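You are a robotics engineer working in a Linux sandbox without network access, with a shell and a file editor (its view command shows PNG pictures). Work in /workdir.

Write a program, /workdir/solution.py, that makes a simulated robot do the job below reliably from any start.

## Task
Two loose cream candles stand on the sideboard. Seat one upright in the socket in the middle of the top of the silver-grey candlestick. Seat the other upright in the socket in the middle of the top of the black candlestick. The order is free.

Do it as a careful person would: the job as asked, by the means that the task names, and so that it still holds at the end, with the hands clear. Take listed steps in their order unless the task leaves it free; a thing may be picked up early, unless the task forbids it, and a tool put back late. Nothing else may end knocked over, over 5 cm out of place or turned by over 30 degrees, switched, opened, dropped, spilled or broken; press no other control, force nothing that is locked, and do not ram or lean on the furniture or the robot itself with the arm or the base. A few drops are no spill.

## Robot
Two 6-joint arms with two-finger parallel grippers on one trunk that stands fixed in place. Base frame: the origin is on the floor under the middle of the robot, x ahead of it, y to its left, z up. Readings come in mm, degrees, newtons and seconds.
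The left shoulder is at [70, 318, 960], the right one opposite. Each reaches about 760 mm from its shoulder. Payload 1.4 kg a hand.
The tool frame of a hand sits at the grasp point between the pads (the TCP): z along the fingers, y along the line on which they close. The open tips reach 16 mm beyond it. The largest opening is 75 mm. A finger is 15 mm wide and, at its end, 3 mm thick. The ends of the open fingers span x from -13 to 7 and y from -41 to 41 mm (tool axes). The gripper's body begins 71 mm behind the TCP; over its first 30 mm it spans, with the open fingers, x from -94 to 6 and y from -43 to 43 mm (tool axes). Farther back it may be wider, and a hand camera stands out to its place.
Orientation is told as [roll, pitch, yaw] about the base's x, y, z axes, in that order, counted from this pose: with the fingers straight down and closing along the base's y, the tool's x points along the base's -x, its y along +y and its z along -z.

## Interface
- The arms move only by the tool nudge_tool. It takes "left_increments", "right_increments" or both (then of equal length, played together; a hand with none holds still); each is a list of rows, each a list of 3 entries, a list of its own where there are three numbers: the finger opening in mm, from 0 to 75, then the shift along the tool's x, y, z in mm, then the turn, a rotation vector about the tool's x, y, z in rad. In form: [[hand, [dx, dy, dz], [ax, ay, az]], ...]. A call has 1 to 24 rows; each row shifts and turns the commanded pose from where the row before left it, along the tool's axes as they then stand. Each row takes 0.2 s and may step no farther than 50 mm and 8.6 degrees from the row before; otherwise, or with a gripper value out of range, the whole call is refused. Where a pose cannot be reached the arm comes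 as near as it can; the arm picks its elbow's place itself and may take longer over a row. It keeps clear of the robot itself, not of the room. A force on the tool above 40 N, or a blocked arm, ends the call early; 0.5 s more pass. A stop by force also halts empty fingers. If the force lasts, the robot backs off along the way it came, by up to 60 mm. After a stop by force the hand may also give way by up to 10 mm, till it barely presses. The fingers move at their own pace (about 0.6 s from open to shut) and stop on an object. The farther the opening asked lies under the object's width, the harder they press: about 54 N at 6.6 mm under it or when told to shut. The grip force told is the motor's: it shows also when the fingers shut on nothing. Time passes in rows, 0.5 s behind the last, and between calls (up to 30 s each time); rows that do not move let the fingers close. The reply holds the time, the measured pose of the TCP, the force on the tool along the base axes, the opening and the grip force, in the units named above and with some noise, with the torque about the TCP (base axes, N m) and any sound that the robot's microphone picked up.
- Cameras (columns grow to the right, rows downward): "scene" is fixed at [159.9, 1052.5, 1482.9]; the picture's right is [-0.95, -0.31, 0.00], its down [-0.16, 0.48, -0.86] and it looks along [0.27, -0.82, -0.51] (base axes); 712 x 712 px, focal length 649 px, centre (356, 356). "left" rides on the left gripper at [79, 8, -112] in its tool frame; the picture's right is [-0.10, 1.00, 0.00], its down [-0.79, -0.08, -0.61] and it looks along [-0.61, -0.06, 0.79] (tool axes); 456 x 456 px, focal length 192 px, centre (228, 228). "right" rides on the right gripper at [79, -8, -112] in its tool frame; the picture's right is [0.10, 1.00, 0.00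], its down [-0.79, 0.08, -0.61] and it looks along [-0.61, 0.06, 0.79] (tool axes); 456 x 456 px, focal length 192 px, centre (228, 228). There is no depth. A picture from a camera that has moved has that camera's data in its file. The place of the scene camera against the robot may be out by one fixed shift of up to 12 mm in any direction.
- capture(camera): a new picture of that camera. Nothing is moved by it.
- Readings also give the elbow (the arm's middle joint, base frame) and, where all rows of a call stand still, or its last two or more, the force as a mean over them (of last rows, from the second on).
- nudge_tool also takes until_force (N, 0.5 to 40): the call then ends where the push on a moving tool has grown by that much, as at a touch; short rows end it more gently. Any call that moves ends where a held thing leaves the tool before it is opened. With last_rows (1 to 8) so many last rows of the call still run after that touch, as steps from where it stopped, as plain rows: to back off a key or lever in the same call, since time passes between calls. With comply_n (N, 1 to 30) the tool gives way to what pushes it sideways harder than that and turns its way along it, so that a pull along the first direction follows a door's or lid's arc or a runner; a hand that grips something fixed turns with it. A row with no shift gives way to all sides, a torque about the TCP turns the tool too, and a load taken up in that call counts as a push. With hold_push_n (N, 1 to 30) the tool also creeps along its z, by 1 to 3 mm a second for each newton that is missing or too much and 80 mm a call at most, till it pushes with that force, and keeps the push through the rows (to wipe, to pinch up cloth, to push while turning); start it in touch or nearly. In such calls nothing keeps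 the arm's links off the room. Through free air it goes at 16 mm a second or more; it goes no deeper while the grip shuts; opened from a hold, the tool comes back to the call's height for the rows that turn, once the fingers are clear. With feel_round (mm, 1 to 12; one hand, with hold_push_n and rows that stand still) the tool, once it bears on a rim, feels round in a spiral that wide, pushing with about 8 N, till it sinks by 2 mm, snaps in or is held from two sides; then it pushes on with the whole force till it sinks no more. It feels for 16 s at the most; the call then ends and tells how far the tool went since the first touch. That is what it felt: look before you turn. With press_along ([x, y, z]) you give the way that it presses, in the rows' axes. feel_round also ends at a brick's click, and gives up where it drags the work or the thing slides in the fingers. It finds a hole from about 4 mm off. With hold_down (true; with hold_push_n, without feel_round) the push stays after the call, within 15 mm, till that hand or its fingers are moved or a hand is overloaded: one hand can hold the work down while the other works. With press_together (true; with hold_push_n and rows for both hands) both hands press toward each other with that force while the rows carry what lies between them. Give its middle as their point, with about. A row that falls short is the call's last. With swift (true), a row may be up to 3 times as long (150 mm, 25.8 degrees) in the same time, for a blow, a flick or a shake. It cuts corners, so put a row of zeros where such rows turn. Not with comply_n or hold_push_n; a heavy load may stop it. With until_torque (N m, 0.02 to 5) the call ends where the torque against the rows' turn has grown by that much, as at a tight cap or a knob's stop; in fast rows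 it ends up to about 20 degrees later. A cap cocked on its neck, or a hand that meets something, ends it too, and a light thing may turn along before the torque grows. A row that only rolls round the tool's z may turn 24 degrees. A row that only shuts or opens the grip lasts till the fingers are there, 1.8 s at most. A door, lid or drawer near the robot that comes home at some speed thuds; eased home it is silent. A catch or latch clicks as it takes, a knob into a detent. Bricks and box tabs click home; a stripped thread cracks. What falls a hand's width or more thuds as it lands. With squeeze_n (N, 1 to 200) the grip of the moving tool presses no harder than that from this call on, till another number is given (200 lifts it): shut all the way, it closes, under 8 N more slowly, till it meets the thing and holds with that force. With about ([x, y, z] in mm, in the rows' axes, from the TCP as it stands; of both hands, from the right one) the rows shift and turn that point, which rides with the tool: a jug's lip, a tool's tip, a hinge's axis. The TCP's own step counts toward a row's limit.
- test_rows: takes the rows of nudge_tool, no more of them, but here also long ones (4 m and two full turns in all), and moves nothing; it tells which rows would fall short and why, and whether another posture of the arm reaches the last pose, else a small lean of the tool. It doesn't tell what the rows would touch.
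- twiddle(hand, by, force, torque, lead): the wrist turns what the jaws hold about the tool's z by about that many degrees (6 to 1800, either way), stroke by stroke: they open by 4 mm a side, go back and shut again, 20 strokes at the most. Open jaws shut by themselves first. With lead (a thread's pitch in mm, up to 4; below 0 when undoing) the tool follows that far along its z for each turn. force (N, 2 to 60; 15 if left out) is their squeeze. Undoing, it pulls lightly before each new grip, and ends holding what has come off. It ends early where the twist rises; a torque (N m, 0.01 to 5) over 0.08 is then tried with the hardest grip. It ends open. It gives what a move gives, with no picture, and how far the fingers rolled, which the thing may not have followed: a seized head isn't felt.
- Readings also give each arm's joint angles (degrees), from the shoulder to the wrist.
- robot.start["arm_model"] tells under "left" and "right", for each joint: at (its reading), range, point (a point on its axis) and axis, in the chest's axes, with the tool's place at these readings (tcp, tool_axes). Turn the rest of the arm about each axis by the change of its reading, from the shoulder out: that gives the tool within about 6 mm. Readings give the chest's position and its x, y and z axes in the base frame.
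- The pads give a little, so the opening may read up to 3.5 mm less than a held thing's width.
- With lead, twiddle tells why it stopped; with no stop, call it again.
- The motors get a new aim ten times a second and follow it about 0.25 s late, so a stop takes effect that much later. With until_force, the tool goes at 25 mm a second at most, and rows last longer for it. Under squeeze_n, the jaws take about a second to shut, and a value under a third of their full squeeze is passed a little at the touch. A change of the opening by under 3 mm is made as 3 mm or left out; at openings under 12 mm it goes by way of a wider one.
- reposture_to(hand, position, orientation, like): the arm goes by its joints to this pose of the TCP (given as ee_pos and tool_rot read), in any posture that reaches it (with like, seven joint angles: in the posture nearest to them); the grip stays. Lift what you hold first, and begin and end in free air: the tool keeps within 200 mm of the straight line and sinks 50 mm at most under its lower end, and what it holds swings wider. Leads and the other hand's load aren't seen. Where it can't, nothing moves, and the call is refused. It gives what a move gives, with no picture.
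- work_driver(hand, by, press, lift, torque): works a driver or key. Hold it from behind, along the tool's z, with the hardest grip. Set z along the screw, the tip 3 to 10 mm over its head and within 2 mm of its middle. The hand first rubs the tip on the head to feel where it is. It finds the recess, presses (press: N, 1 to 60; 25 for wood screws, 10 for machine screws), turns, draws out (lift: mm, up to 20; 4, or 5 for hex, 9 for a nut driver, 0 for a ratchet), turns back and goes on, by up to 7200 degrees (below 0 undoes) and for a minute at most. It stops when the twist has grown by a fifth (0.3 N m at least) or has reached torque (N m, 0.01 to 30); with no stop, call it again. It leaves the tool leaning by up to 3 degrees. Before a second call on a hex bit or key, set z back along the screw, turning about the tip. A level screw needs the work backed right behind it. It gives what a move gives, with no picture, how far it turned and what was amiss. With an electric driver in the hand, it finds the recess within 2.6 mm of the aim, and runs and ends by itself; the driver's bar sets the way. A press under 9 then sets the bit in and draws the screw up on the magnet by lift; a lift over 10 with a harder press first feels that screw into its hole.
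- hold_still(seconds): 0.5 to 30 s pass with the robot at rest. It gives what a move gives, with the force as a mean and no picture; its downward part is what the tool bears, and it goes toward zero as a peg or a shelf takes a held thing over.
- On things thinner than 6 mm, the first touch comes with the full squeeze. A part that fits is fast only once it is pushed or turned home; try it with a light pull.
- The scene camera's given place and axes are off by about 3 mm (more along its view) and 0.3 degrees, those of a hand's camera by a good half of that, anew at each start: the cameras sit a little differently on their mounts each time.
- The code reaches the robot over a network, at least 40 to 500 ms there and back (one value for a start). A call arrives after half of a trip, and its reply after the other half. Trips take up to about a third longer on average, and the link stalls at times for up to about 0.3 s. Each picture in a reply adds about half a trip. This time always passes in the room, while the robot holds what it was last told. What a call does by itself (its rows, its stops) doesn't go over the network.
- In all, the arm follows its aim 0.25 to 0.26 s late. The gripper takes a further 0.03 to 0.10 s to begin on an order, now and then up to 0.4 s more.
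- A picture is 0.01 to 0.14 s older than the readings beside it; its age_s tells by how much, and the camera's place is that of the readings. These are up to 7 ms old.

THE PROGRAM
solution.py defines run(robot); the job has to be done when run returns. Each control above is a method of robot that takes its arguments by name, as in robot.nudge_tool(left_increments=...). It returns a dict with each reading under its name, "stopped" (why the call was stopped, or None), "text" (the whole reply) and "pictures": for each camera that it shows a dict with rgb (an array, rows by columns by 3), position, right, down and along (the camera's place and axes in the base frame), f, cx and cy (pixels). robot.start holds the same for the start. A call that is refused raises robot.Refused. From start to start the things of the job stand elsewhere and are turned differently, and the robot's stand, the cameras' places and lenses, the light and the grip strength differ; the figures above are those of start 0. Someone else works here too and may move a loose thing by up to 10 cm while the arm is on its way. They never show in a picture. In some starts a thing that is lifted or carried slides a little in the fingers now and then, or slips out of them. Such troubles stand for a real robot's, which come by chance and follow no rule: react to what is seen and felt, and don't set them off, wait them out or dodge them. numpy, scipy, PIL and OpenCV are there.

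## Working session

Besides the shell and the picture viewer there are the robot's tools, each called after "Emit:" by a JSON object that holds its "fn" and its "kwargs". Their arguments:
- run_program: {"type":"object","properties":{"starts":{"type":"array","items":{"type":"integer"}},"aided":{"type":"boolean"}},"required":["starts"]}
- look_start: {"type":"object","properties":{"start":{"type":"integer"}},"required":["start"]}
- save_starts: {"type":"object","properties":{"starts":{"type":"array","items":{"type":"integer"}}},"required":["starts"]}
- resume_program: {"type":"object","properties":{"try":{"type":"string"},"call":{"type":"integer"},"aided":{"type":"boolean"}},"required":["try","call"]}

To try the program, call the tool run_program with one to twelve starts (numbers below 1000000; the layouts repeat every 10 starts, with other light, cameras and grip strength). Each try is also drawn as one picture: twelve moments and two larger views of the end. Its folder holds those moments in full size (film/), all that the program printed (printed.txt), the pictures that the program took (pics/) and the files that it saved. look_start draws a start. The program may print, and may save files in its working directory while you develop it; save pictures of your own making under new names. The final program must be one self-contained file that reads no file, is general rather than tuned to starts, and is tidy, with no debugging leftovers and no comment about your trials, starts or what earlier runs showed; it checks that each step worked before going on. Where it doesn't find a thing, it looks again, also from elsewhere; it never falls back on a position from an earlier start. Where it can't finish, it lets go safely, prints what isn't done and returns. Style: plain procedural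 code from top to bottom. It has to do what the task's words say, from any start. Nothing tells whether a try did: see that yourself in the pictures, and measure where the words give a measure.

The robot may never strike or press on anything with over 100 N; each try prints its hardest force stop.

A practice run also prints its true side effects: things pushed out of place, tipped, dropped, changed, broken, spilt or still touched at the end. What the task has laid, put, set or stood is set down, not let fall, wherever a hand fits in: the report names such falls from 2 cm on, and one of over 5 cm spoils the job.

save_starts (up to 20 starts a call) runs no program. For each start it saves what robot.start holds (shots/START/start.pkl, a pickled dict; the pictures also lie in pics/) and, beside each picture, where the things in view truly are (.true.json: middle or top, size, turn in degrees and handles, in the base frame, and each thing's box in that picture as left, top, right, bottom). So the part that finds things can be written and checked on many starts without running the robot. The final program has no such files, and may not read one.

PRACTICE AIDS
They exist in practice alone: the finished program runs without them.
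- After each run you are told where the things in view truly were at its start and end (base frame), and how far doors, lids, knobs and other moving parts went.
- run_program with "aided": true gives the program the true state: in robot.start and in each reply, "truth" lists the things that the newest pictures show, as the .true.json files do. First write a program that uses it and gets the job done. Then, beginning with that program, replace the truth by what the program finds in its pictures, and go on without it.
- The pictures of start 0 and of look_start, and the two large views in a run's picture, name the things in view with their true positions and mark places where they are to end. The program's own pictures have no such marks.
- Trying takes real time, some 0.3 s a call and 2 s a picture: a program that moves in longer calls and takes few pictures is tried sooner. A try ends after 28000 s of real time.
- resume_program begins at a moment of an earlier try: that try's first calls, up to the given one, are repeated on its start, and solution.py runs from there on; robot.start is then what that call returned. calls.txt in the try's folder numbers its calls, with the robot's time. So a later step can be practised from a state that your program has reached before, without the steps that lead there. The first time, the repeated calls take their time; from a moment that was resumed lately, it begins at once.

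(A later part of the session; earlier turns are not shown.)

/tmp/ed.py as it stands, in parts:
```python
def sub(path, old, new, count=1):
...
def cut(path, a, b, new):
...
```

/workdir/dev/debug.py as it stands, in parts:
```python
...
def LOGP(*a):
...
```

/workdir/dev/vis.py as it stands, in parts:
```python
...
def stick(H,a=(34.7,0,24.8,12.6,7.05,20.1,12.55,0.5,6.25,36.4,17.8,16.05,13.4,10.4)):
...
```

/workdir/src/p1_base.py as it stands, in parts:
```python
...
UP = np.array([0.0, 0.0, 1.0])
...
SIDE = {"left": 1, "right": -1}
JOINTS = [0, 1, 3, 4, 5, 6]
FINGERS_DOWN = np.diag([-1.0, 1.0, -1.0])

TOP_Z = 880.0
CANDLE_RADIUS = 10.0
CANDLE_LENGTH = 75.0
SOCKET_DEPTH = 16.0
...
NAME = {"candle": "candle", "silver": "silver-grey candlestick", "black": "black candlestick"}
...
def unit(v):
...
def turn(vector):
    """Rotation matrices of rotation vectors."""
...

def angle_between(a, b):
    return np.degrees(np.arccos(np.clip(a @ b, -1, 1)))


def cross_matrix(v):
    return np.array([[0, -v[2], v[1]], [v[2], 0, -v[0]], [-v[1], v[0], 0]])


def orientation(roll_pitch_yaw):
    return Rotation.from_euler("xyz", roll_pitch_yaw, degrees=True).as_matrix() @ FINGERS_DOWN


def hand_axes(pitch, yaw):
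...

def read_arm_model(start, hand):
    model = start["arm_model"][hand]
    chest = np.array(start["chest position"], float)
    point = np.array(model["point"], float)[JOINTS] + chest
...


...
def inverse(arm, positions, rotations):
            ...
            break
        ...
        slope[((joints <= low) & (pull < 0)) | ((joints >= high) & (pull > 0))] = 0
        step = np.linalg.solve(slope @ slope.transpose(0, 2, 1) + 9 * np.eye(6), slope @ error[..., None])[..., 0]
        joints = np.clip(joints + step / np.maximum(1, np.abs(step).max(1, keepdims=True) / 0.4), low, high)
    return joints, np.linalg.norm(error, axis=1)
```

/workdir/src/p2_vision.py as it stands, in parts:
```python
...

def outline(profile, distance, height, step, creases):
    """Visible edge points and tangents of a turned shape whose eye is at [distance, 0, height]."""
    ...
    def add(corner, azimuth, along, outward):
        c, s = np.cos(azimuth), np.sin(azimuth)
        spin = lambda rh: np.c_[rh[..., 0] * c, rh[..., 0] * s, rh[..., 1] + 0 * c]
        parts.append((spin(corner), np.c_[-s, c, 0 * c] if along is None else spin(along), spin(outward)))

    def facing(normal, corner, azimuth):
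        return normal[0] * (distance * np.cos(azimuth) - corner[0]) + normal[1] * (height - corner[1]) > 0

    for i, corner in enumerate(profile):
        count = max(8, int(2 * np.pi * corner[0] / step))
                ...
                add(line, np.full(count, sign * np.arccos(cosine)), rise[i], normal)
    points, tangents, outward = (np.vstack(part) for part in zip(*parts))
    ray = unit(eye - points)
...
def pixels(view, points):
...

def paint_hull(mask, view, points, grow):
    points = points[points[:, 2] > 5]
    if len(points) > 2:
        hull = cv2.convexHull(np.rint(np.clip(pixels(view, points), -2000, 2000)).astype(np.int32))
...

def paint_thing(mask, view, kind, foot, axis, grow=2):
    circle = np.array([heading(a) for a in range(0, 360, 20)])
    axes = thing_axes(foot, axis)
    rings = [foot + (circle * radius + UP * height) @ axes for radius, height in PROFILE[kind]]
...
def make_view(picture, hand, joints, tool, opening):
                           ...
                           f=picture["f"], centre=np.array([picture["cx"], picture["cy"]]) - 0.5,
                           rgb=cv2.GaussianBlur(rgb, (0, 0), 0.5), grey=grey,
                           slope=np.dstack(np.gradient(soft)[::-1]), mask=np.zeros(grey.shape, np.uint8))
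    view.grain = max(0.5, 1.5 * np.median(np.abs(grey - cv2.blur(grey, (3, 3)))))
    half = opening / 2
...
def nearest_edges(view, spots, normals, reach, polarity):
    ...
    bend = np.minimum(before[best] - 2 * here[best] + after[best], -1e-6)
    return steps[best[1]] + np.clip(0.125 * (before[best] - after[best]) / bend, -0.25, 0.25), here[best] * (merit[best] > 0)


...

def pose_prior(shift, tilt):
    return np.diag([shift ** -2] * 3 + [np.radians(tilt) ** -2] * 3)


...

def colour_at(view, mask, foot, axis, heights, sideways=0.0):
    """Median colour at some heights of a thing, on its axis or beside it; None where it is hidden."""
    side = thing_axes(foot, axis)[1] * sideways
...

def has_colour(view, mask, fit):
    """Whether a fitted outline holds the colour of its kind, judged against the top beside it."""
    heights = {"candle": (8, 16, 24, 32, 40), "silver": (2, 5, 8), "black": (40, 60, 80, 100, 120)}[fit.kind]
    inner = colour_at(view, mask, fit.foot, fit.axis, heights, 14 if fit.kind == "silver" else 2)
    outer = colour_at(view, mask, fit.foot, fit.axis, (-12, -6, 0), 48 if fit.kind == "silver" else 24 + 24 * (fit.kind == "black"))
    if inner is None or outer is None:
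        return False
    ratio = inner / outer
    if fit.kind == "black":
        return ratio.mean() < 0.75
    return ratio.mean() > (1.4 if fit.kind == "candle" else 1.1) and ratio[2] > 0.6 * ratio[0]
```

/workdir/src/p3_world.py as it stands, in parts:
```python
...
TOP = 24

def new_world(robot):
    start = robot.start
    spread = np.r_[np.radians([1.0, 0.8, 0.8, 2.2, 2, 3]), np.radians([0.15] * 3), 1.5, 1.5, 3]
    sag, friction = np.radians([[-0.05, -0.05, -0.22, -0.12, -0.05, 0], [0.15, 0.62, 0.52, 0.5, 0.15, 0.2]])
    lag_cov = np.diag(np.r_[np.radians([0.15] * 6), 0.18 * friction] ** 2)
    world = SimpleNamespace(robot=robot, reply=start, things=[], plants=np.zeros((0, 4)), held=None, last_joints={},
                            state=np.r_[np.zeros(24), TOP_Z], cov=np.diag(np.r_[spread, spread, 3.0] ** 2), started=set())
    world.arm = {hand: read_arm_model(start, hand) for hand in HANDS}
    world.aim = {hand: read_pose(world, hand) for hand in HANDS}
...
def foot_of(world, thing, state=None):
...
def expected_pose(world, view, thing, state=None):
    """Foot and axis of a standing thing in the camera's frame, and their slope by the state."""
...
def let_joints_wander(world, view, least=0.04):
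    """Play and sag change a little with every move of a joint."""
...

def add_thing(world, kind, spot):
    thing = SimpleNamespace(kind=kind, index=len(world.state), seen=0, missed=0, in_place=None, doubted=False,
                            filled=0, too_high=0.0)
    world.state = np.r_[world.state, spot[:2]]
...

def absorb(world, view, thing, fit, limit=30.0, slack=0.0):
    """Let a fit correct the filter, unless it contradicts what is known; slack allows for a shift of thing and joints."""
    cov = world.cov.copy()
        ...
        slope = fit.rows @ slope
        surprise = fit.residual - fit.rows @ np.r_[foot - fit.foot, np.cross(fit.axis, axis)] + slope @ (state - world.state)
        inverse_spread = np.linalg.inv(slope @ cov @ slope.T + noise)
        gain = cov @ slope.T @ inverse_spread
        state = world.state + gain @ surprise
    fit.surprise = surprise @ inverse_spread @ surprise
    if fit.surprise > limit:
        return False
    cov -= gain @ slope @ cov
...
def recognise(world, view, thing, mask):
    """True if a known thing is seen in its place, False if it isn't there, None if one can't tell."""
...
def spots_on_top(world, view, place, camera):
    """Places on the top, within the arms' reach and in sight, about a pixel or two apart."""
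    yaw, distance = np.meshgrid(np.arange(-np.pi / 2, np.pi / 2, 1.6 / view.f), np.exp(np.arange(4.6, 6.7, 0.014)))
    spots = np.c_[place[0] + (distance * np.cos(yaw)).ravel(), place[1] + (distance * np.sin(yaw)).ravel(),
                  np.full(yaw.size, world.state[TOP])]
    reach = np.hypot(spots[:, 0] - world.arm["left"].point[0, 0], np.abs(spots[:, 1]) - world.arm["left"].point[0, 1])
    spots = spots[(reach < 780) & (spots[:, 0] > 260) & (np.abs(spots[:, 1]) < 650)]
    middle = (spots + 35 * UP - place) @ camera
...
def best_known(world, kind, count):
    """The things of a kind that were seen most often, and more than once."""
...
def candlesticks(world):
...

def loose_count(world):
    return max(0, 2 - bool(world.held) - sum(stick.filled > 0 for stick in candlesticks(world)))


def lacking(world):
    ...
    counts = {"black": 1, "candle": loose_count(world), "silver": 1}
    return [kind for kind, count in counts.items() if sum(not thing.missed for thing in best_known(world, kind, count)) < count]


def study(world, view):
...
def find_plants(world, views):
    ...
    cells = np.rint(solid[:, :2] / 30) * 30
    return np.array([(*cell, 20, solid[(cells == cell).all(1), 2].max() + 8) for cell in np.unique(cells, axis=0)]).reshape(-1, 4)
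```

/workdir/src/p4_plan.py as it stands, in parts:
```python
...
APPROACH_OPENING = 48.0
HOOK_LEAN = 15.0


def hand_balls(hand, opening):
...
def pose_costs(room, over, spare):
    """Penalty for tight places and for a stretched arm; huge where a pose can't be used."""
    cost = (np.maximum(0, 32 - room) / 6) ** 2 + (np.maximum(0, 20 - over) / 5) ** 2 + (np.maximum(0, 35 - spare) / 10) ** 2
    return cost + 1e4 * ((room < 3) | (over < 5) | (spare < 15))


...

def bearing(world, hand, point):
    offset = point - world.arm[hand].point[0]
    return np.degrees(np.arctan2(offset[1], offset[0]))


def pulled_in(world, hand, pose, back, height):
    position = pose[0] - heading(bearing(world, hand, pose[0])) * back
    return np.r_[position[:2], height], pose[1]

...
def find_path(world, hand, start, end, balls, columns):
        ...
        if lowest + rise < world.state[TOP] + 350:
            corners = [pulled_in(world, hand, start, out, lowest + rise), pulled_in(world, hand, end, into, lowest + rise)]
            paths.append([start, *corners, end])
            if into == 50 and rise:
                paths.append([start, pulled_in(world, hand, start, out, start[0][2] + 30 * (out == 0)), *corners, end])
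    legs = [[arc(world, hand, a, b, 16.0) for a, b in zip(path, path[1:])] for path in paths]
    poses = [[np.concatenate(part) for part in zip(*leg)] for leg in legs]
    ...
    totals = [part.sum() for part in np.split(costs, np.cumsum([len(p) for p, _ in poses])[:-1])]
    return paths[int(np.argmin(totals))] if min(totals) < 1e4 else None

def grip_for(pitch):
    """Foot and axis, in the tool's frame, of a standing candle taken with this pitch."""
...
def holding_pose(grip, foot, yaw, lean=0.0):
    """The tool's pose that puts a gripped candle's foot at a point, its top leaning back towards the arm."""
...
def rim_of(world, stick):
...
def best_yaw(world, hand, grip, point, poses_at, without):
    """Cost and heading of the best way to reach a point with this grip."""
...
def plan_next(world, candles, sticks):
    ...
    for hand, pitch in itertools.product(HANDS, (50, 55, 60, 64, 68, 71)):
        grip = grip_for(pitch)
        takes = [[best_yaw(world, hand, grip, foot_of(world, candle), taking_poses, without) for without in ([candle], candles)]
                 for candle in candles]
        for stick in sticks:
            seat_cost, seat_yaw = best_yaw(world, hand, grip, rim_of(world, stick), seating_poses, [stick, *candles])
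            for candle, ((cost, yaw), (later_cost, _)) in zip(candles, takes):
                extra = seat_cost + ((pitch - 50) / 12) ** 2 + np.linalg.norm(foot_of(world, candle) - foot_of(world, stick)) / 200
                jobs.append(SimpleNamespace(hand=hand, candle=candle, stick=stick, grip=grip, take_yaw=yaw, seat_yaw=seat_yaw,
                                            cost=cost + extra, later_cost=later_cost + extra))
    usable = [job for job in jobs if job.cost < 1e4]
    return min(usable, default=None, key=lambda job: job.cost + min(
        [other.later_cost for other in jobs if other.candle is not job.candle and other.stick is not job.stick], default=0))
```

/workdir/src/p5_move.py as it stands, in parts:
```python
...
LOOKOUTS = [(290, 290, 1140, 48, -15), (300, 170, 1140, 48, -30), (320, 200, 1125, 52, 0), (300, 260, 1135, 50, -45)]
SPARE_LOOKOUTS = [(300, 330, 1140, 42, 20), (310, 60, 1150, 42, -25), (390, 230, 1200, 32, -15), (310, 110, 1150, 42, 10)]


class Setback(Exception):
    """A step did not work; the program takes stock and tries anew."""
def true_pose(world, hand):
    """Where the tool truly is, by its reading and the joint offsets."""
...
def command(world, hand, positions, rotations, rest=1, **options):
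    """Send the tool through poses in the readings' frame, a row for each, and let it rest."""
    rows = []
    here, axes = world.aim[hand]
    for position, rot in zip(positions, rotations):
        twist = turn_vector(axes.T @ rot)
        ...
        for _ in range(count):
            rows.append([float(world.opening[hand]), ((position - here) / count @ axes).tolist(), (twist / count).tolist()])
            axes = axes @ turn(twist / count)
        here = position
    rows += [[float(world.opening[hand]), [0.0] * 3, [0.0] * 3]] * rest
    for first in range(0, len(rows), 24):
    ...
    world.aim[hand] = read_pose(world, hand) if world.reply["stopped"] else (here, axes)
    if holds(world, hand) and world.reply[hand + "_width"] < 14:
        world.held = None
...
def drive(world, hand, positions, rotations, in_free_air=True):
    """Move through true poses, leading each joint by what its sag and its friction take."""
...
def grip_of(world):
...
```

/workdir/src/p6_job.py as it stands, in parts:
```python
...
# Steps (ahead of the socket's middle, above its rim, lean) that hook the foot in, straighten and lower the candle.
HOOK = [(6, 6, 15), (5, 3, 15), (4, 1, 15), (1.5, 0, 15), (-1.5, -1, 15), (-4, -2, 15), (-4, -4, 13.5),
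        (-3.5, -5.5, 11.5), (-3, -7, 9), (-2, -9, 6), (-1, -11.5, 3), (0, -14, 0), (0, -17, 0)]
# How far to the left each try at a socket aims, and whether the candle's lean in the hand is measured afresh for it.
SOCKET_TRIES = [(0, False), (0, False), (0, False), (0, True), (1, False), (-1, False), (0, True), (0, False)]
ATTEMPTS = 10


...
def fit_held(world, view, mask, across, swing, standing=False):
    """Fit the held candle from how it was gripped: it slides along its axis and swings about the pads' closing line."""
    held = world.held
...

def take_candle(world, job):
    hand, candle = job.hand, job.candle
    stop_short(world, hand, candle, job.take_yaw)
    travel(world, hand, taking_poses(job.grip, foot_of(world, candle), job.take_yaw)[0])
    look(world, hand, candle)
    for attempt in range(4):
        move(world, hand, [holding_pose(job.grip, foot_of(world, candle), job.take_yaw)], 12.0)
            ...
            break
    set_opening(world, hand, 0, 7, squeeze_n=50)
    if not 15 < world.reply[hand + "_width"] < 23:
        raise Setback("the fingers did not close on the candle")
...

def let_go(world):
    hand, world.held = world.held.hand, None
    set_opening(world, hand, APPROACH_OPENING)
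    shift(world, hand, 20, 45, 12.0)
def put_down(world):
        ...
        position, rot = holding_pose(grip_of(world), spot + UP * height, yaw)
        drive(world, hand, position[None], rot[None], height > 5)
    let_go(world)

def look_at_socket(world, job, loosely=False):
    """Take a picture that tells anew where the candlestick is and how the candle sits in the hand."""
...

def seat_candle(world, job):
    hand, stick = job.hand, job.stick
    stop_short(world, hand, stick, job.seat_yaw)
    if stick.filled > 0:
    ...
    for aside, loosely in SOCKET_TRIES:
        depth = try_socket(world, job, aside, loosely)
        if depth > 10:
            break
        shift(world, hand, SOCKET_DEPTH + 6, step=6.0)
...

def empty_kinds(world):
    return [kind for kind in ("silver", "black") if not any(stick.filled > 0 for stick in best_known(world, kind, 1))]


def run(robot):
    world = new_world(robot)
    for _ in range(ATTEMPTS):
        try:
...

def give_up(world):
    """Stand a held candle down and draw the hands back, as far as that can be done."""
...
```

```bash
cd /workdir && ls runs | tail -14 && python3 dev/events.py 22 | cut -c1-260; cat runs/022_*/printed.txt | head; diff -r src bak/src_022 && echo same
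```

```text
021_start8
021_start9
022_start10051
022_start11157
022_start1142
022_start12258
022_start2243
022_start3344
022_start4445
022_start5546
022_start6647
022_start7748
022_start8849
022_start9950
022_start12258 3 []
022_start4445 3 []
12
same
```

```bash
cd /workdir && for r in 022_start4445 022_start12258 020_start135; do echo == $r; awk '/JOB.*silver/{f=1} f{print} /RESULT silver.*-1[0-9]\./{if(f)exit}' runs/$r/trace.txt | grep -vE "see|held|grasp|socket|lifted" | cut -c1-90; done
```

```text
== 022_start4445
22 JOB left silver [410.  107.7 879.8] [36.4 -0.  21. ] -28.79 -26.31 3.1
38 look True [-8.9 -0.3 23.8] [14.5  0.2]
39     [ 8. 23. 15.] [-1.  -0.5 -2.6 -0.6]
40     [ 8. 16. 15.] [-0.4  0.2 -0.9 -0. ]
41 look True [ 8.   0.1 14. ] [15.1  0.2]
42     [ 7. 10. 15.] [0.3 0.3 0.4 0. ]
43 look True [ 7.5  0.1 10.3] [15.1  0.1]
44     [ 6  6 15] [ 1.  -0.2  0.4  0. ]
45     [ 5  3 15] [ 0.2 -0.4 -1.1 -0.1]
46     [ 4  1 15] [-0.2 -0.1 -0.5 -0. ]
47     [ 1.5  0.  15. ] [-0.1  0.2  0.2 -0.1]
48     [-1.5 -1.  15. ] [ 1.7 -0.2  2.5  0.6]
49     [-4 -2 15] [1.9 0.1 3.4 0.7]
50     [-4.  -4.  13.5] [ 3.4 -0.2  6.3  0.8]
51     [-3.5 -5.5 11.5] [3.2 0.2 7.5 1.1]
52     [-3 -7  9] [4.3 0.8 7.9 1.2]
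53     [-2 -9  6] [4.4 0.5 8.5 1.7]
54     [ -1.  -11.5   3. ] [ 4.7  0.4 11.3  1.7]
55 RESULT silver [3.3 0.8 0.2]
57     [ 8. 23. 15.] [0.4 0.3 1.5 0.2]
58     [ 8. 16. 15.] [-0.2  1.1 -0.   0. ]
59 look True [ 8.5  1.6 16.4] [15.3  0.2]
60     [ 7. 10. 15.] [-0.6  1.1 -0.4 -0.1]
61 look True [6.  1.6 8.6] [14.7  0.1]
62     [ 6  6 15] [-0.1  0.9 -1.  -0. ]
63     [ 5  3 15] [-0.5  1.2 -0.9 -0.1]
64     [ 4  1 15] [0.1 0.5 0.1 0.1]
65     [ 1.5  0.  15. ] [1.2 0.5 0.4 0.3]
66     [-1.5 -1.  15. ] [ 1.5 -0.1  1.5  0.7]
67     [-4 -2 15] [1.8 1.2 3.3 0.6]
68     [-4.  -4.  13.5] [ 2.  -0.5  5.5  1.3]
69     [-3.5 -5.5 11.5] [2.7 0.8 6.9 1.5]
70     [-3 -7  9] [3.5 0.4 6.5 1.5]
71     [-2 -9  6] [ 2.7 -0.1  3.9  1.1]
72     [ -1.  -11.5   3. ] [1.8 0.5 2.7 0.8]
73     [  0 -14   0] [0.6 0.7 1.  0.2]
74     [  0 -17   0] [2.  0.4 2.  0.6]
75 RESULT silver [  2.1   0.6 -14.5]
== 022_start12258
21 JOB left silver [353.7  42.6 879.1] [57.7 -0.  23.3] -41.22 -8.83 5.61
35 look True [-8.8 -0.5 26.2] [15.1  0. ]
36     [ 8. 23. 15.] [-2.1  0.2 -2.6 -0.4]
37     [ 8. 16. 15.] [ 1.  -0.3  0.9  0.1]
38 look True [ 9.3 -0.  17.3] [15.  -0.1]
39     [ 7. 10. 15.] [1.3 0.1 1.1 0. ]
40 look True [8.9 0.3 9.8] [14.9 -0. ]
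41     [ 6  6 15] [-0.3 -0.2 -4.5 -0.6]
42     [ 5  3 15] [-0.5 -0.2 -1.4 -0.1]
43     [ 4  1 15] [-0.6 -0.2 -0.7 -0.1]
44     [ 1.5  0.  15. ] [ 0.8 -0.1  0.8  0.4]
45     [-1.5 -1.  15. ] [1.3 0.1 2.2 0.7]
46     [-4 -2 15] [ 1.  -0.2  3.9  0.7]
47     [-4.  -4.  13.5] [ 2.1 -0.8  7.1  1.1]
48     [-3.5 -5.5 11.5] [ 0.7 -0.7  6.6  0.9]
49     [-3 -7  9] [ 2.  -0.2  7.9  1.3]
50     [-2 -9  6] [ 2.4 -1.   9.4  1.6]
51 RESULT silver [ 0.5 -1.   0.8]
53     [ 8. 23. 15.] [-0.9 -0.  -3.3 -0.6]
54     [ 8. 16. 15.] [-0.   0.  -1.2  0.1]
55 look True [ 7.9  0.3 15.1] [15.3 -0. ]
56     [ 7. 10. 15.] [-0.1 -0.6 -1.9  0.1]
57 look True [ 7.  -0.9  8.5] [15.1 -0.2]
58     [ 6  6 15] [ 0.1  1.1  0.2 -0.1]
59     [ 5  3 15] [-0.1 -1.1  0.6 -0.1]
60     [ 4  1 15] [-0.3  0.   0.1 -0.1]
61     [ 1.5  0.  15. ] [ 0.6 -0.2  1.7  0.2]
62     [-1.5 -1.  15. ] [1.3 0.1 3.5 0.6]
63     [-4 -2 15] [ 2.1 -1.3  4.4  0.9]
64     [-4.  -4.  13.5] [1.6 0.3 6.6 1. ]
65     [-3.5 -5.5 11.5] [ 1.6 -0.3  7.5  1.1]
66     [-3 -7  9] [ 2.4 -0.3  8.8  1.5]
67     [-2 -9  6] [ 3.7 -0.4  7.8  1.4]
68     [ -1.  -11.5   3. ] [ 2.8 -0.2  4.1  0.8]
69     [  0 -14   0] [ 1.4 -0.   1.4  0.7]
70     [  0 -17   0] [ 1.5 -0.1  1.4  0.5]
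71 RESULT silver [  1.3  -0.3 -15.5]
== 020_start135
22 JOB left silver [411.7 104.8 880.4] [36.4 -0.  21. ] -29.04 -26.52 3.1
36 look True [-8.8 -1.3 25.3] [14.9 -0.1]
37     [ 8. 23. 15.] [-1.1 -0.4 -3.2 -0.5]
38     [ 8. 16. 15.] [-0.2 -0.9  1.1 -0.1]
39 look True [ 8.8 -0.5 16.8] [14.9 -0.1]
40     [ 7. 10. 15.] [-1.8 -0.2 -6.3 -0.8]
41 look True [4.4 0.7 3.1] [13.8  0.1]
42     [ 6  6 15] [ 0.3 -0.2  3.7  0.4]
43     [ 5  3 15] [ 0.  -0.7 -0.   0.1]
44     [ 4  1 15] [ 0.4 -1.2  0.9  0.2]
45     [ 1.5  0.  15. ] [ 0.5 -0.9  1.6  0.3]
46     [-1.5 -1.  15. ] [ 1.6 -0.4  1.8  0.4]
47     [-4 -2 15] [ 2.1 -0.4  4.6  0.7]
48     [-4.  -4.  13.5] [ 3.4 -0.2  5.7  1.1]
49     [-3.5 -5.5 11.5] [ 3.4 -0.   4.6  1.1]
50     [-3 -7  9] [ 3.  -0.5  4.8  0.8]
51     [-2 -9  6] [ 2.7 -0.2  2.   0.7]
52     [ -1.  -11.5   3. ] [ 2.  -0.2  2.7  0.6]
53     [  0 -14   0] [ 1.5 -0.2  2.6  0.5]
54     [  0 -17   0] [2.3 0.2 2.3 0.7]
55 RESULT silver [  1.9  -0.2 -14.6]
```

```bash
cd /workdir && python3 - <<'E'
exec(open('/tmp/ed.py').read())
# ---- p1
p='src/p1_base.py'
sub(p,'''def angle_between(a, b):
    return np.degrees(np.arccos(np.clip(a @ b, -1, 1)))


''','')
sub(p,'JOINTS = [0, 1, 3, 4, 5, 6]\n','JOINTS = [0, 1, 3, 4, 5, 6]  # of the seven readings, those of the joints that move\n')
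sub(p,'TOP_Z = 880.0\n','TOP_Z = 880.0  # first guess of the sideboard\'s height; the pictures refine it\n')
sub(p,'''def read_arm_model(start, hand):
''','''def read_arm_model(start, hand):
    """An arm's joints and tool in the base frame, and the span from its shoulder to its wrist."""
''')
sub(p,'''        step = np.linalg.solve(slope @ slope.transpose(0, 2, 1) + 9 * np.eye(6), slope @ error[..., None])[..., 0]
''','''        damped = slope @ slope.transpose(0, 2, 1) + 9 * np.eye(6)
        step = np.linalg.solve(damped, slope @ error[..., None])[..., 0]
''')
# ---- p2
p='src/p2_vision.py'
sub(p,'''        c, s = np.cos(azimuth), np.sin(azimuth)
        spin = lambda rh: np.c_[rh[..., 0] * c, rh[..., 0] * s, rh[..., 1] + 0 * c]
        parts.append((spin(corner), np.c_[-s, c, 0 * c] if along is None else spin(along), spin(outward)))

    def facing(normal, corner, azimuth):
        return normal[0] * (distance * np.cos(azimuth) - corner[0]) + normal[1] * (height - corner[1]) > 0

''','''XX''')
cut(p,'def outline(','    points, tangents, outward =','''def spun(radius_height, azimuth):
    """Points or directions of a profile, turned about its axis."""
    radius, height = radius_height[..., 0], radius_height[..., 1]
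    return np.c_[radius * np.cos(azimuth), radius * np.sin(azimuth), height + 0 * azimuth]


def outline(profile, distance, height, step, creases):
    """Visible edge points and tangents of a turned shape whose eye is at [distance, 0, height]."""
    eye = np.array([distance, 0, height])
    rise = np.diff(profile, axis=0)
    normals = unit(np.vstack([[0, -1], np.c_[rise[:, 1], -rise[:, 0]], [0, 1]]))
    parts = []
    for i, corner in enumerate(profile):
        lower, upper = normals[i], normals[i + 1]
        count = max(8, int(2 * np.pi * corner[0] / step))
        azimuth = (np.arange(count) + 0.5) / count * 2 * np.pi
        to_eye = np.c_[distance * np.cos(azimuth), np.full(count, height)] - corner
        below, above = to_eye @ lower > 0, to_eye @ upper > 0
        sharp = lower @ upper < 0.3 or i == len(profile) - 1
        convex = lower[0] * upper[1] - lower[1] * upper[0] >= 0
        ring = azimuth[((below ^ above) | (below & above & creases & sharp)) & convex]
        parts.append((spun(corner, ring), spun(np.array([1, 0]), ring + np.pi / 2), spun(lower + upper, ring)))
        if i + 1 < len(profile) and rise[i, 1] > 1:
            cosine = (corner[0] - upper[1] / upper[0] * (height - corner[1])) / distance
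            count = max(2, int(np.linalg.norm(rise[i]) / step))
            line = corner + (np.arange(count)[:, None] + 0.5) / count * rise[i]
            for sign in (1, -1) if abs(cosine) < 1 else ():
                side = np.full(count, sign * np.arccos(cosine))
                parts.append((spun(line, side), spun(rise[i], side), spun(upper, side)))
''')
sub(p,'''def paint_hull(mask, view, points, grow):
''','''def paint_hull(mask, view, points, grow):
    """Mask the convex hull of points in the camera's frame, grown by some pixels."""
''')
sub(p,'''def paint_thing(mask, view, kind, foot, axis, grow=2):
''','''def paint_thing(mask, view, kind, foot, axis, grow=2):
    """Mask a turned thing, section by section."""
''')
sub(p,'''rgb=cv2.GaussianBlur(rgb, (0, 0), 0.5), grey=grey,
                           slope=np.dstack(np.gradient(soft)[::-1]), mask=np.zeros(grey.shape, np.uint8))
''','''rgb=cv2.GaussianBlur(rgb, (0, 0), 0.5), slope=np.dstack(np.gradient(soft)[::-1]),
                           mask=np.zeros(grey.shape, np.uint8))
''')
sub(p,'''    return steps[best[1]] + np.clip(0.125 * (before[best] - after[best]) / bend, -0.25, 0.25), here[best] * (merit[best] > 0)
''','''    offset = steps[best[1]] + np.clip(0.125 * (before[best] - after[best]) / bend, -0.25, 0.25)
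    return offset, here[best] * (merit[best] > 0)
''')
cut(p,'def has_colour(',None,'''def has_colour(view, mask, fit):
    """Whether a fitted outline holds the colour of its kind, judged against the top beside it."""
    heights, within, beside = {"candle": ((8, 16, 24, 32, 40), 2, 24), "silver": ((2, 5, 8), 14, 48),
                               "black": ((40, 60, 80, 100, 120), 2, 48)}[fit.kind]
    inner = colour_at(view, mask, fit.foot, fit.axis, heights, within)
    outer = colour_at(view, mask, fit.foot, fit.axis, (-12, -6, 0), beside)
    if inner is None or outer is None:
        return False
    ratio = inner / outer
    if fit.kind == "black":
        return ratio.mean() < 0.75
    return ratio.mean() > (1.4 if fit.kind == "candle" else 1.1) and ratio[2] > 0.6 * ratio[0]


''')
sub(p,'heights, sideways=0.0):\n    """Median colour at some heights of a thing, on its axis or beside it; None where it is hidden."""','heights, sideways):\n    """Median colour at some heights of a thing, on both sides of its axis; None where it is hidden."""')
sub(p,'''def pose_prior(shift, tilt):
''','''def pose_prior(shift, tilt):
    """Information on a pose that is known to within this shift and this tilt."""
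''')
# ---- p3
p='src/p3_world.py'
sub(p,'''def new_world(robot):
    start = robot.start
''','''def new_world(robot):
    """All that the program knows, as it stands before the first look."""
    start = robot.start
''')
sub(p,'''    world = SimpleNamespace(robot=robot, reply=start, things=[], plants=np.zeros((0, 4)), held=None, last_joints={},
                            state=np.r_[np.zeros(24), TOP_Z], cov=np.diag(np.r_[spread, spread, 3.0] ** 2), started=set())
''','''    world = SimpleNamespace(robot=robot, reply=start, things=[], plants=np.zeros((0, 4)), held=None, goal=None,
                            state=np.r_[np.zeros(TOP), TOP_Z], cov=np.diag(np.r_[spread, spread, 3.0] ** 2),
                            last_joints={}, started=set())
''')
sub(p,'''def add_thing(world, kind, spot):
''','''def add_thing(world, kind, spot):
    """Make room in the filter for a thing near this spot; filled counts the votes for a candle in its socket."""
''')
sub(p,'''    """Let a fit correct the filter, unless it contradicts what is known; slack allows for a shift of thing and joints."""''','''    """Let a fit correct the filter, unless it contradicts what is known; slack allows for a moved thing."""''')
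sub(p,'''        surprise = fit.residual - fit.rows @ np.r_[foot - fit.foot, np.cross(fit.axis, axis)] + slope @ (state - world.state)
''','''        difference = np.r_[foot - fit.foot, np.cross(fit.axis, axis)]
        surprise = fit.residual - fit.rows @ difference + slope @ (state - world.state)
''')
sub(p,'''    fit.surprise = surprise @ inverse_spread @ surprise
    if fit.surprise > limit:
''','''    fit.surprise = surprise @ inverse_spread @ surprise  #DEV
    if surprise @ inverse_spread @ surprise > limit:
''')
sub(p,'def absorb(world, view, thing, fit, limit=30.0, slack=0.0):','def absorb(world, view, thing, fit, limit, slack=0.0):')
sub(p,'''    yaw, distance = np.meshgrid(np.arange(-np.pi / 2, np.pi / 2, 1.6 / view.f), np.exp(np.arange(4.6, 6.7, 0.014)))
''','''    yaw, distance = np.meshgrid(np.arange(-np.pi / 2, np.pi / 2, 1.6 / view.f), np.exp(np.arange(4.6, 6.7, 0.014)))
''')
sub(p,'''    reach = np.hypot(spots[:, 0] - world.arm["left"].point[0, 0], np.abs(spots[:, 1]) - world.arm["left"].point[0, 1])
''','''    shoulder = world.arm["left"].point[0]
    reach = np.hypot(spots[:, 0] - shoulder[0], np.abs(spots[:, 1]) - shoulder[1])
''')
sub(p,'''def loose_count(world):
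''','''def loose_count(world):
    """How many candles must still stand on the sideboard."""
''')
sub(p,'''    return [kind for kind, count in counts.items() if sum(not thing.missed for thing in best_known(world, kind, count)) < count]
''','''    return [kind for kind, count in counts.items()
            if sum(not thing.missed for thing in best_known(world, kind, count)) < count]
''')
sub(p,'''    return np.array([(*cell, 20, solid[(cells == cell).all(1), 2].max() + 8) for cell in np.unique(cells, axis=0)]).reshape(-1, 4)
''','''    columns = [(*cell, 20, solid[(cells == cell).all(1), 2].max() + 8) for cell in np.unique(cells, axis=0)]
    return np.array(columns).reshape(-1, 4)
''')
# ---- p4
p='src/p4_plan.py'
sub(p,'''    cost = (np.maximum(0, 32 - room) / 6) ** 2 + (np.maximum(0, 20 - over) / 5) ** 2 + (np.maximum(0, 35 - spare) / 10) ** 2
    return cost + 1e4 * ((room < 3) | (over < 5) | (spare < 15))
''','''    wants = np.maximum(0, [(32 - room) / 6, (20 - over) / 5, (35 - spare) / 10])
    return (wants ** 2).sum(0) + UNUSABLE * ((room < 3) | (over < 5) | (spare < 15))
''')
sub(p,'HOOK_LEAN = 15.0\n','HOOK_LEAN = 15.0\nUNUSABLE = 1e4\n')
sub(p,'''            corners = [pulled_in(world, hand, start, out, lowest + rise), pulled_in(world, hand, end, into, lowest + rise)]
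''','''            corners = [pulled_in(world, hand, pose, back, lowest + rise) for pose, back in ((start, out), (end, into))]
''')
sub(p,'''                paths.append([start, pulled_in(world, hand, start, out, start[0][2] + 30 * (out == 0)), *corners, end])
''','''                away = pulled_in(world, hand, start, out, start[0][2] + 30 * (out == 0))
                paths.append([start, away, *corners, end])
''')
sub(p,'''def bearing(world, hand, point):
''','''def bearing(world, hand, point):
    """The heading from an arm's base to a point."""
''')
sub(p,'''def pulled_in(world, hand, pose, back, height):
''','''def pulled_in(world, hand, pose, back, height):
    """A pose drawn back towards the arm's base and set to a height."""
''')
cut(p,'        takes = [[best_yaw',None,'''        for stick in sticks:
            seat_cost, seat_yaw = best_yaw(world, hand, grip, rim_of(world, stick), seating_poses, [stick, *candles])
            for candle, (cost, take_yaw), (later_cost, _) in zip(candles, takes, later_takes):
                carry = np.linalg.norm(foot_of(world, candle) - foot_of(world, stick))
                extra = seat_cost + ((pitch - 50) / 12) ** 2 + carry / 200
                jobs.append(SimpleNamespace(hand=hand, candle=candle, stick=stick, grip=grip, take_yaw=take_yaw,
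                                            seat_yaw=seat_yaw, cost=cost + extra, later_cost=later_cost + extra))
    for job in jobs:
        rest = [other.later_cost for other in jobs if other.candle is not job.candle and other.stick is not job.stick]
        job.total = job.cost + min(rest, default=0)
    return min((job for job in jobs if job.cost < UNUSABLE), default=None, key=lambda job: job.total)


''')
sub(p,'''        grip = grip_for(pitch)
''','''        grip = grip_for(pitch)
        takes = [best_yaw(world, hand, grip, foot_of(world, candle), taking_poses, [candle]) for candle in candles]
        later_takes = [best_yaw(world, hand, grip, foot_of(world, candle), taking_poses, candles) for candle in candles]
''')
sub(p,'min(totals) < 1e4','min(totals) < UNUSABLE')
# ---- p5
p='src/p5_move.py'
sub(p,'''SPARE_LOOKOUTS = [(300, 330, 1140, 42, 20), (310, 60, 1150, 42, -25), (390, 230, 1200, 32, -15), (310, 110, 1150, 42, 10)]
''','''SPARE_LOOKOUTS = [(300, 330, 1140, 42, 20), (310, 60, 1150, 42, -25), (390, 230, 1200, 32, -15),
                  (310, 110, 1150, 42, 10)]
''')
sub(p,'''    rows = []
    here, axes = world.aim[hand]
''','''    rows, opening = [], float(world.opening[hand])
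    here, axes = world.aim[hand]
''')
sub(p,'rows.append([float(world.opening[hand]), ','rows.append([opening, ')
sub(p,'rows += [[float(world.opening[hand]), ','rows += [[opening, ')
sub(p,'''world.reply[hand + "_width"] < 14:''','''world.reply[hand + "_width"] < 2 * CANDLE_RADIUS - 6:''')
# ---- p6
p='src/p6_job.py'
s=open(p).read().replace('< 1e4','< UNUSABLE'); open(p,'w').write(s)
sub(p,'''HOOK = [(6, 6, 15), (5, 3, 15), (4, 1, 15), (1.5, 0, 15), (-1.5, -1, 15), (-4, -2, 15), (-4, -4, 13.5),
        (-3.5, -5.5, 11.5), (-3, -7, 9), (-2, -9, 6), (-1, -11.5, 3), (0, -14, 0), (0, -17, 0)]
''','''HOOK = [(6, 6, HOOK_LEAN), (5, 3, HOOK_LEAN), (4, 1, HOOK_LEAN), (1.5, 0, HOOK_LEAN), (-1.5, -1, HOOK_LEAN),
        (-4, -2, HOOK_LEAN), (-4, -4, 13.5), (-3.5, -5.5, 11.5), (-3, -7, 9), (-2, -9, 6), (-1, -11.5, 3),
        (0, -14, 0), (0, -17, 0)]
''')
sub(p,'ATTEMPTS = 10\n','SQUEEZE_N = 50\nATTEMPTS = 10\n')
sub(p,'squeeze_n=50','squeeze_n=SQUEEZE_N')
sub(p,'''    """Fit the held candle from how it was gripped: it slides along its axis and swings about the pads' closing line."""''','''    """Fit the held candle from how it was gripped: it may slide along its axis and swing between the pads."""''')
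sub(p,'''def take_candle(world, job):
''','''def take_candle(world, job):
    """Close in on a standing candle by sight, grip it, lift it and measure how it sits in the hand."""
''')
sub(p,'    for attempt in range(4):','    for _ in range(4):')
sub(p,'''    if not 15 < world.reply[hand + "_width"] < 23:''','''    if not -5 < world.reply[hand + "_width"] - 2 * CANDLE_RADIUS < 3:''')
sub(p,'''def let_go(world):
''','''def let_go(world):
    """Open the hand and draw it back from the candle."""
''')
cut(p,'def look_at_socket(','def seat_candle(','''def follow_held_at_socket(world, job, view, loosely=False):
    """Keep up with the held candle, leaving out the part of the picture that the candlestick fills."""
    mask = view.hand_mask.copy()
    paint_thing(mask, view, job.stick.kind, *expected_pose(world, view, job.stick)[:2])
    follow_held(world, view, mask, loosely)


def look_at_socket(world, job, loosely=False):
    """Take a picture that tells anew where the candlestick is and how the candle sits in the hand."""
    view = take_view(world, job.hand)
    let_joints_wander(world, view, 0.1)
    seen = recognise(world, view, job.stick, view.mask)
    follow_held_at_socket(world, job, view, loosely)
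    LOGP('look', seen, *over_socket(world, job))
    return seen


def height_over_rim(world, job):
    """How far the held candle's foot is above the socket's rim."""
    position, rot = true_pose(world, job.hand)
    return (position + rot @ grip_of(world)[0] - rim_of(world, job.stick))[2]


def steer(world, job, aside, ahead, height, lean):
    """Bring the held candle's foot to a place over or in the socket."""
    foot = rim_of(world, job.stick) + turn(np.radians(job.seat_yaw) * UP) @ [ahead, aside, height]
    position, rot = holding_pose(grip_of(world), foot, job.seat_yaw, lean)
    drive(world, job.hand, position[None], rot[None], in_free_air=height > 2)
    LOGP('   ', np.array([ahead, height, lean]), (np.concatenate(over_socket(world, job)) - [ahead, 0, height, lean, 0])[:4])


def try_socket(world, job, aside, loosely):
    """One try at bringing the candle into the socket, ended early if it stays on the rim; tell how deep it is in."""
    steer(world, job, aside, 8, 23, HOOK_LEAN)
    seen = []
    for ahead, height in (8, 16), (7, 10):
        steer(world, job, aside, ahead, height, HOOK_LEAN)
        seen.append(look_at_socket(world, job, loosely))
        if False in seen or seen == [None, None]:
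            raise Setback("the %s is not where it was" % NAME[job.stick.kind])
    for ahead, height, lean in HOOK:
        steer(world, job, aside, ahead, height, lean)
        if height < 0 and height_over_rim(world, job) > height + 9:
            break
    follow_held_at_socket(world, job, take_view(world, job.hand))
    LOGP('RESULT', job.stick.kind, over_socket(world, job)[0])
    return -height_over_rim(world, job)


''')
sub(p,'''def seat_candle(world, job):
''','''def seat_candle(world, job):
    """Carry the held candle to a socket, let go only once it is in, and see that it stands there."""
''')
sub(p,'''        depth = try_socket(world, job, aside, loosely)
        if depth > 10:
''','''        if try_socket(world, job, aside, loosely) > SOCKET_DEPTH - 6:
''')
sub(p,'rot[None], height > 5)','rot[None], in_free_air=height > 5)')
s=open(p).read(); i=s.index('def run(robot):'); j=s.index('def give_up(')
s=s[:i]+s[j:].rstrip('\n')+'\n\n\n'+s[i:j].rstrip('\n')+'\n'
s=s.replace('''def empty_kinds(world):
    return [kind for kind in ("silver", "black") if not any(stick.filled > 0 for stick in best_known(world, kind, 1))]
''','''def empty_kinds(world):
    """The candlesticks that are not known to hold a candle."""
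    filled = [stick.kind for stick in candlesticks(world) if stick.filled > 0]
    return [kind for kind in ("silver", "black") if kind not in filled]
''').replace('def run(robot):\n','def run(robot):\n    """Survey the sideboard and fill both candlesticks; after a setback, draw back and survey again."""\n')
open(p,'w').write(s)
open('src/p7_dev.py','w').write('''

def angle_between(a, b):
    return np.degrees(np.arccos(np.clip(a @ b, -1, 1)))


def over_socket(world, job):
    position, rot = true_pose(world, job.hand)
    foot, axis = grip_of(world)
    local = turn(np.radians(job.seat_yaw) * UP)
    return (position + rot @ foot - rim_of(world, job.stick)) @ local, -np.degrees(np.arcsin(rot @ axis @ local))[:2]
''')
E
cat > dev/final.sh <<'E'
cd /workdir; cat src/p[1-6]*.py | grep -vE '^\s*LOGP\(|#DEV' > "${1:-solution.py}"
E
sh dev/final.sh /tmp/final.py; python3 - <<'E'
import ast,re
s=open('/tmp/final.py').read(); t=ast.parse(s); print(len(s.split('\n')),'lines')
for i,l in enumerate(s.split('\n'),1):
    if len(l)>120: print(i,len(l),l.strip()[:80])
names=[n.name for n in t.body if isinstance(n,(ast.FunctionDef,ast.ClassDef))]+[x.id for n in t.body if isinstance(n,ast.Assign) for x in n.targets]
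print('unused',[n for n in names if len(re.findall(r'\b%s\b'%n,s))<2])
for f in t.body:
    if isinstance(f,ast.FunctionDef):
        st={n.id for n in ast.walk(f) if isinstance(n,ast.Name) and isinstance(n.ctx,ast.Store)}|{a.arg for a in f.args.args}
        ld={n.id for n in ast.walk(f) if isinstance(n,ast.Name) and isinstance(n.ctx,ast.Load)}
        import builtins
        und=ld-st-set(names)-set(dir(builtins))-{'np','cv2','itertools','SimpleNamespace','Rotation'}-{a.arg for n in ast.walk(f) if isinstance(n,ast.Lambda) for a in n.args.args}-({f.args.kwarg.arg} if f.args.kwarg else set())-{'trouble'}
        if st-ld-{'_'} or und: print(f.name,'unused',st-ld-{'_'},'undefined',und)
print('blank runs',[m.start() for m in re.finditer(r'\n\n\n\n',s)],[s[m.end():m.end()+20] for m in re.finditer(r'[^\n]\n\n?(?=def |# ----)',s)])
E
```

```text
1300 lines
unused ['run']
blank runs [] ['def unit(v):\n    ret', 'def read_arm_model(s']
```

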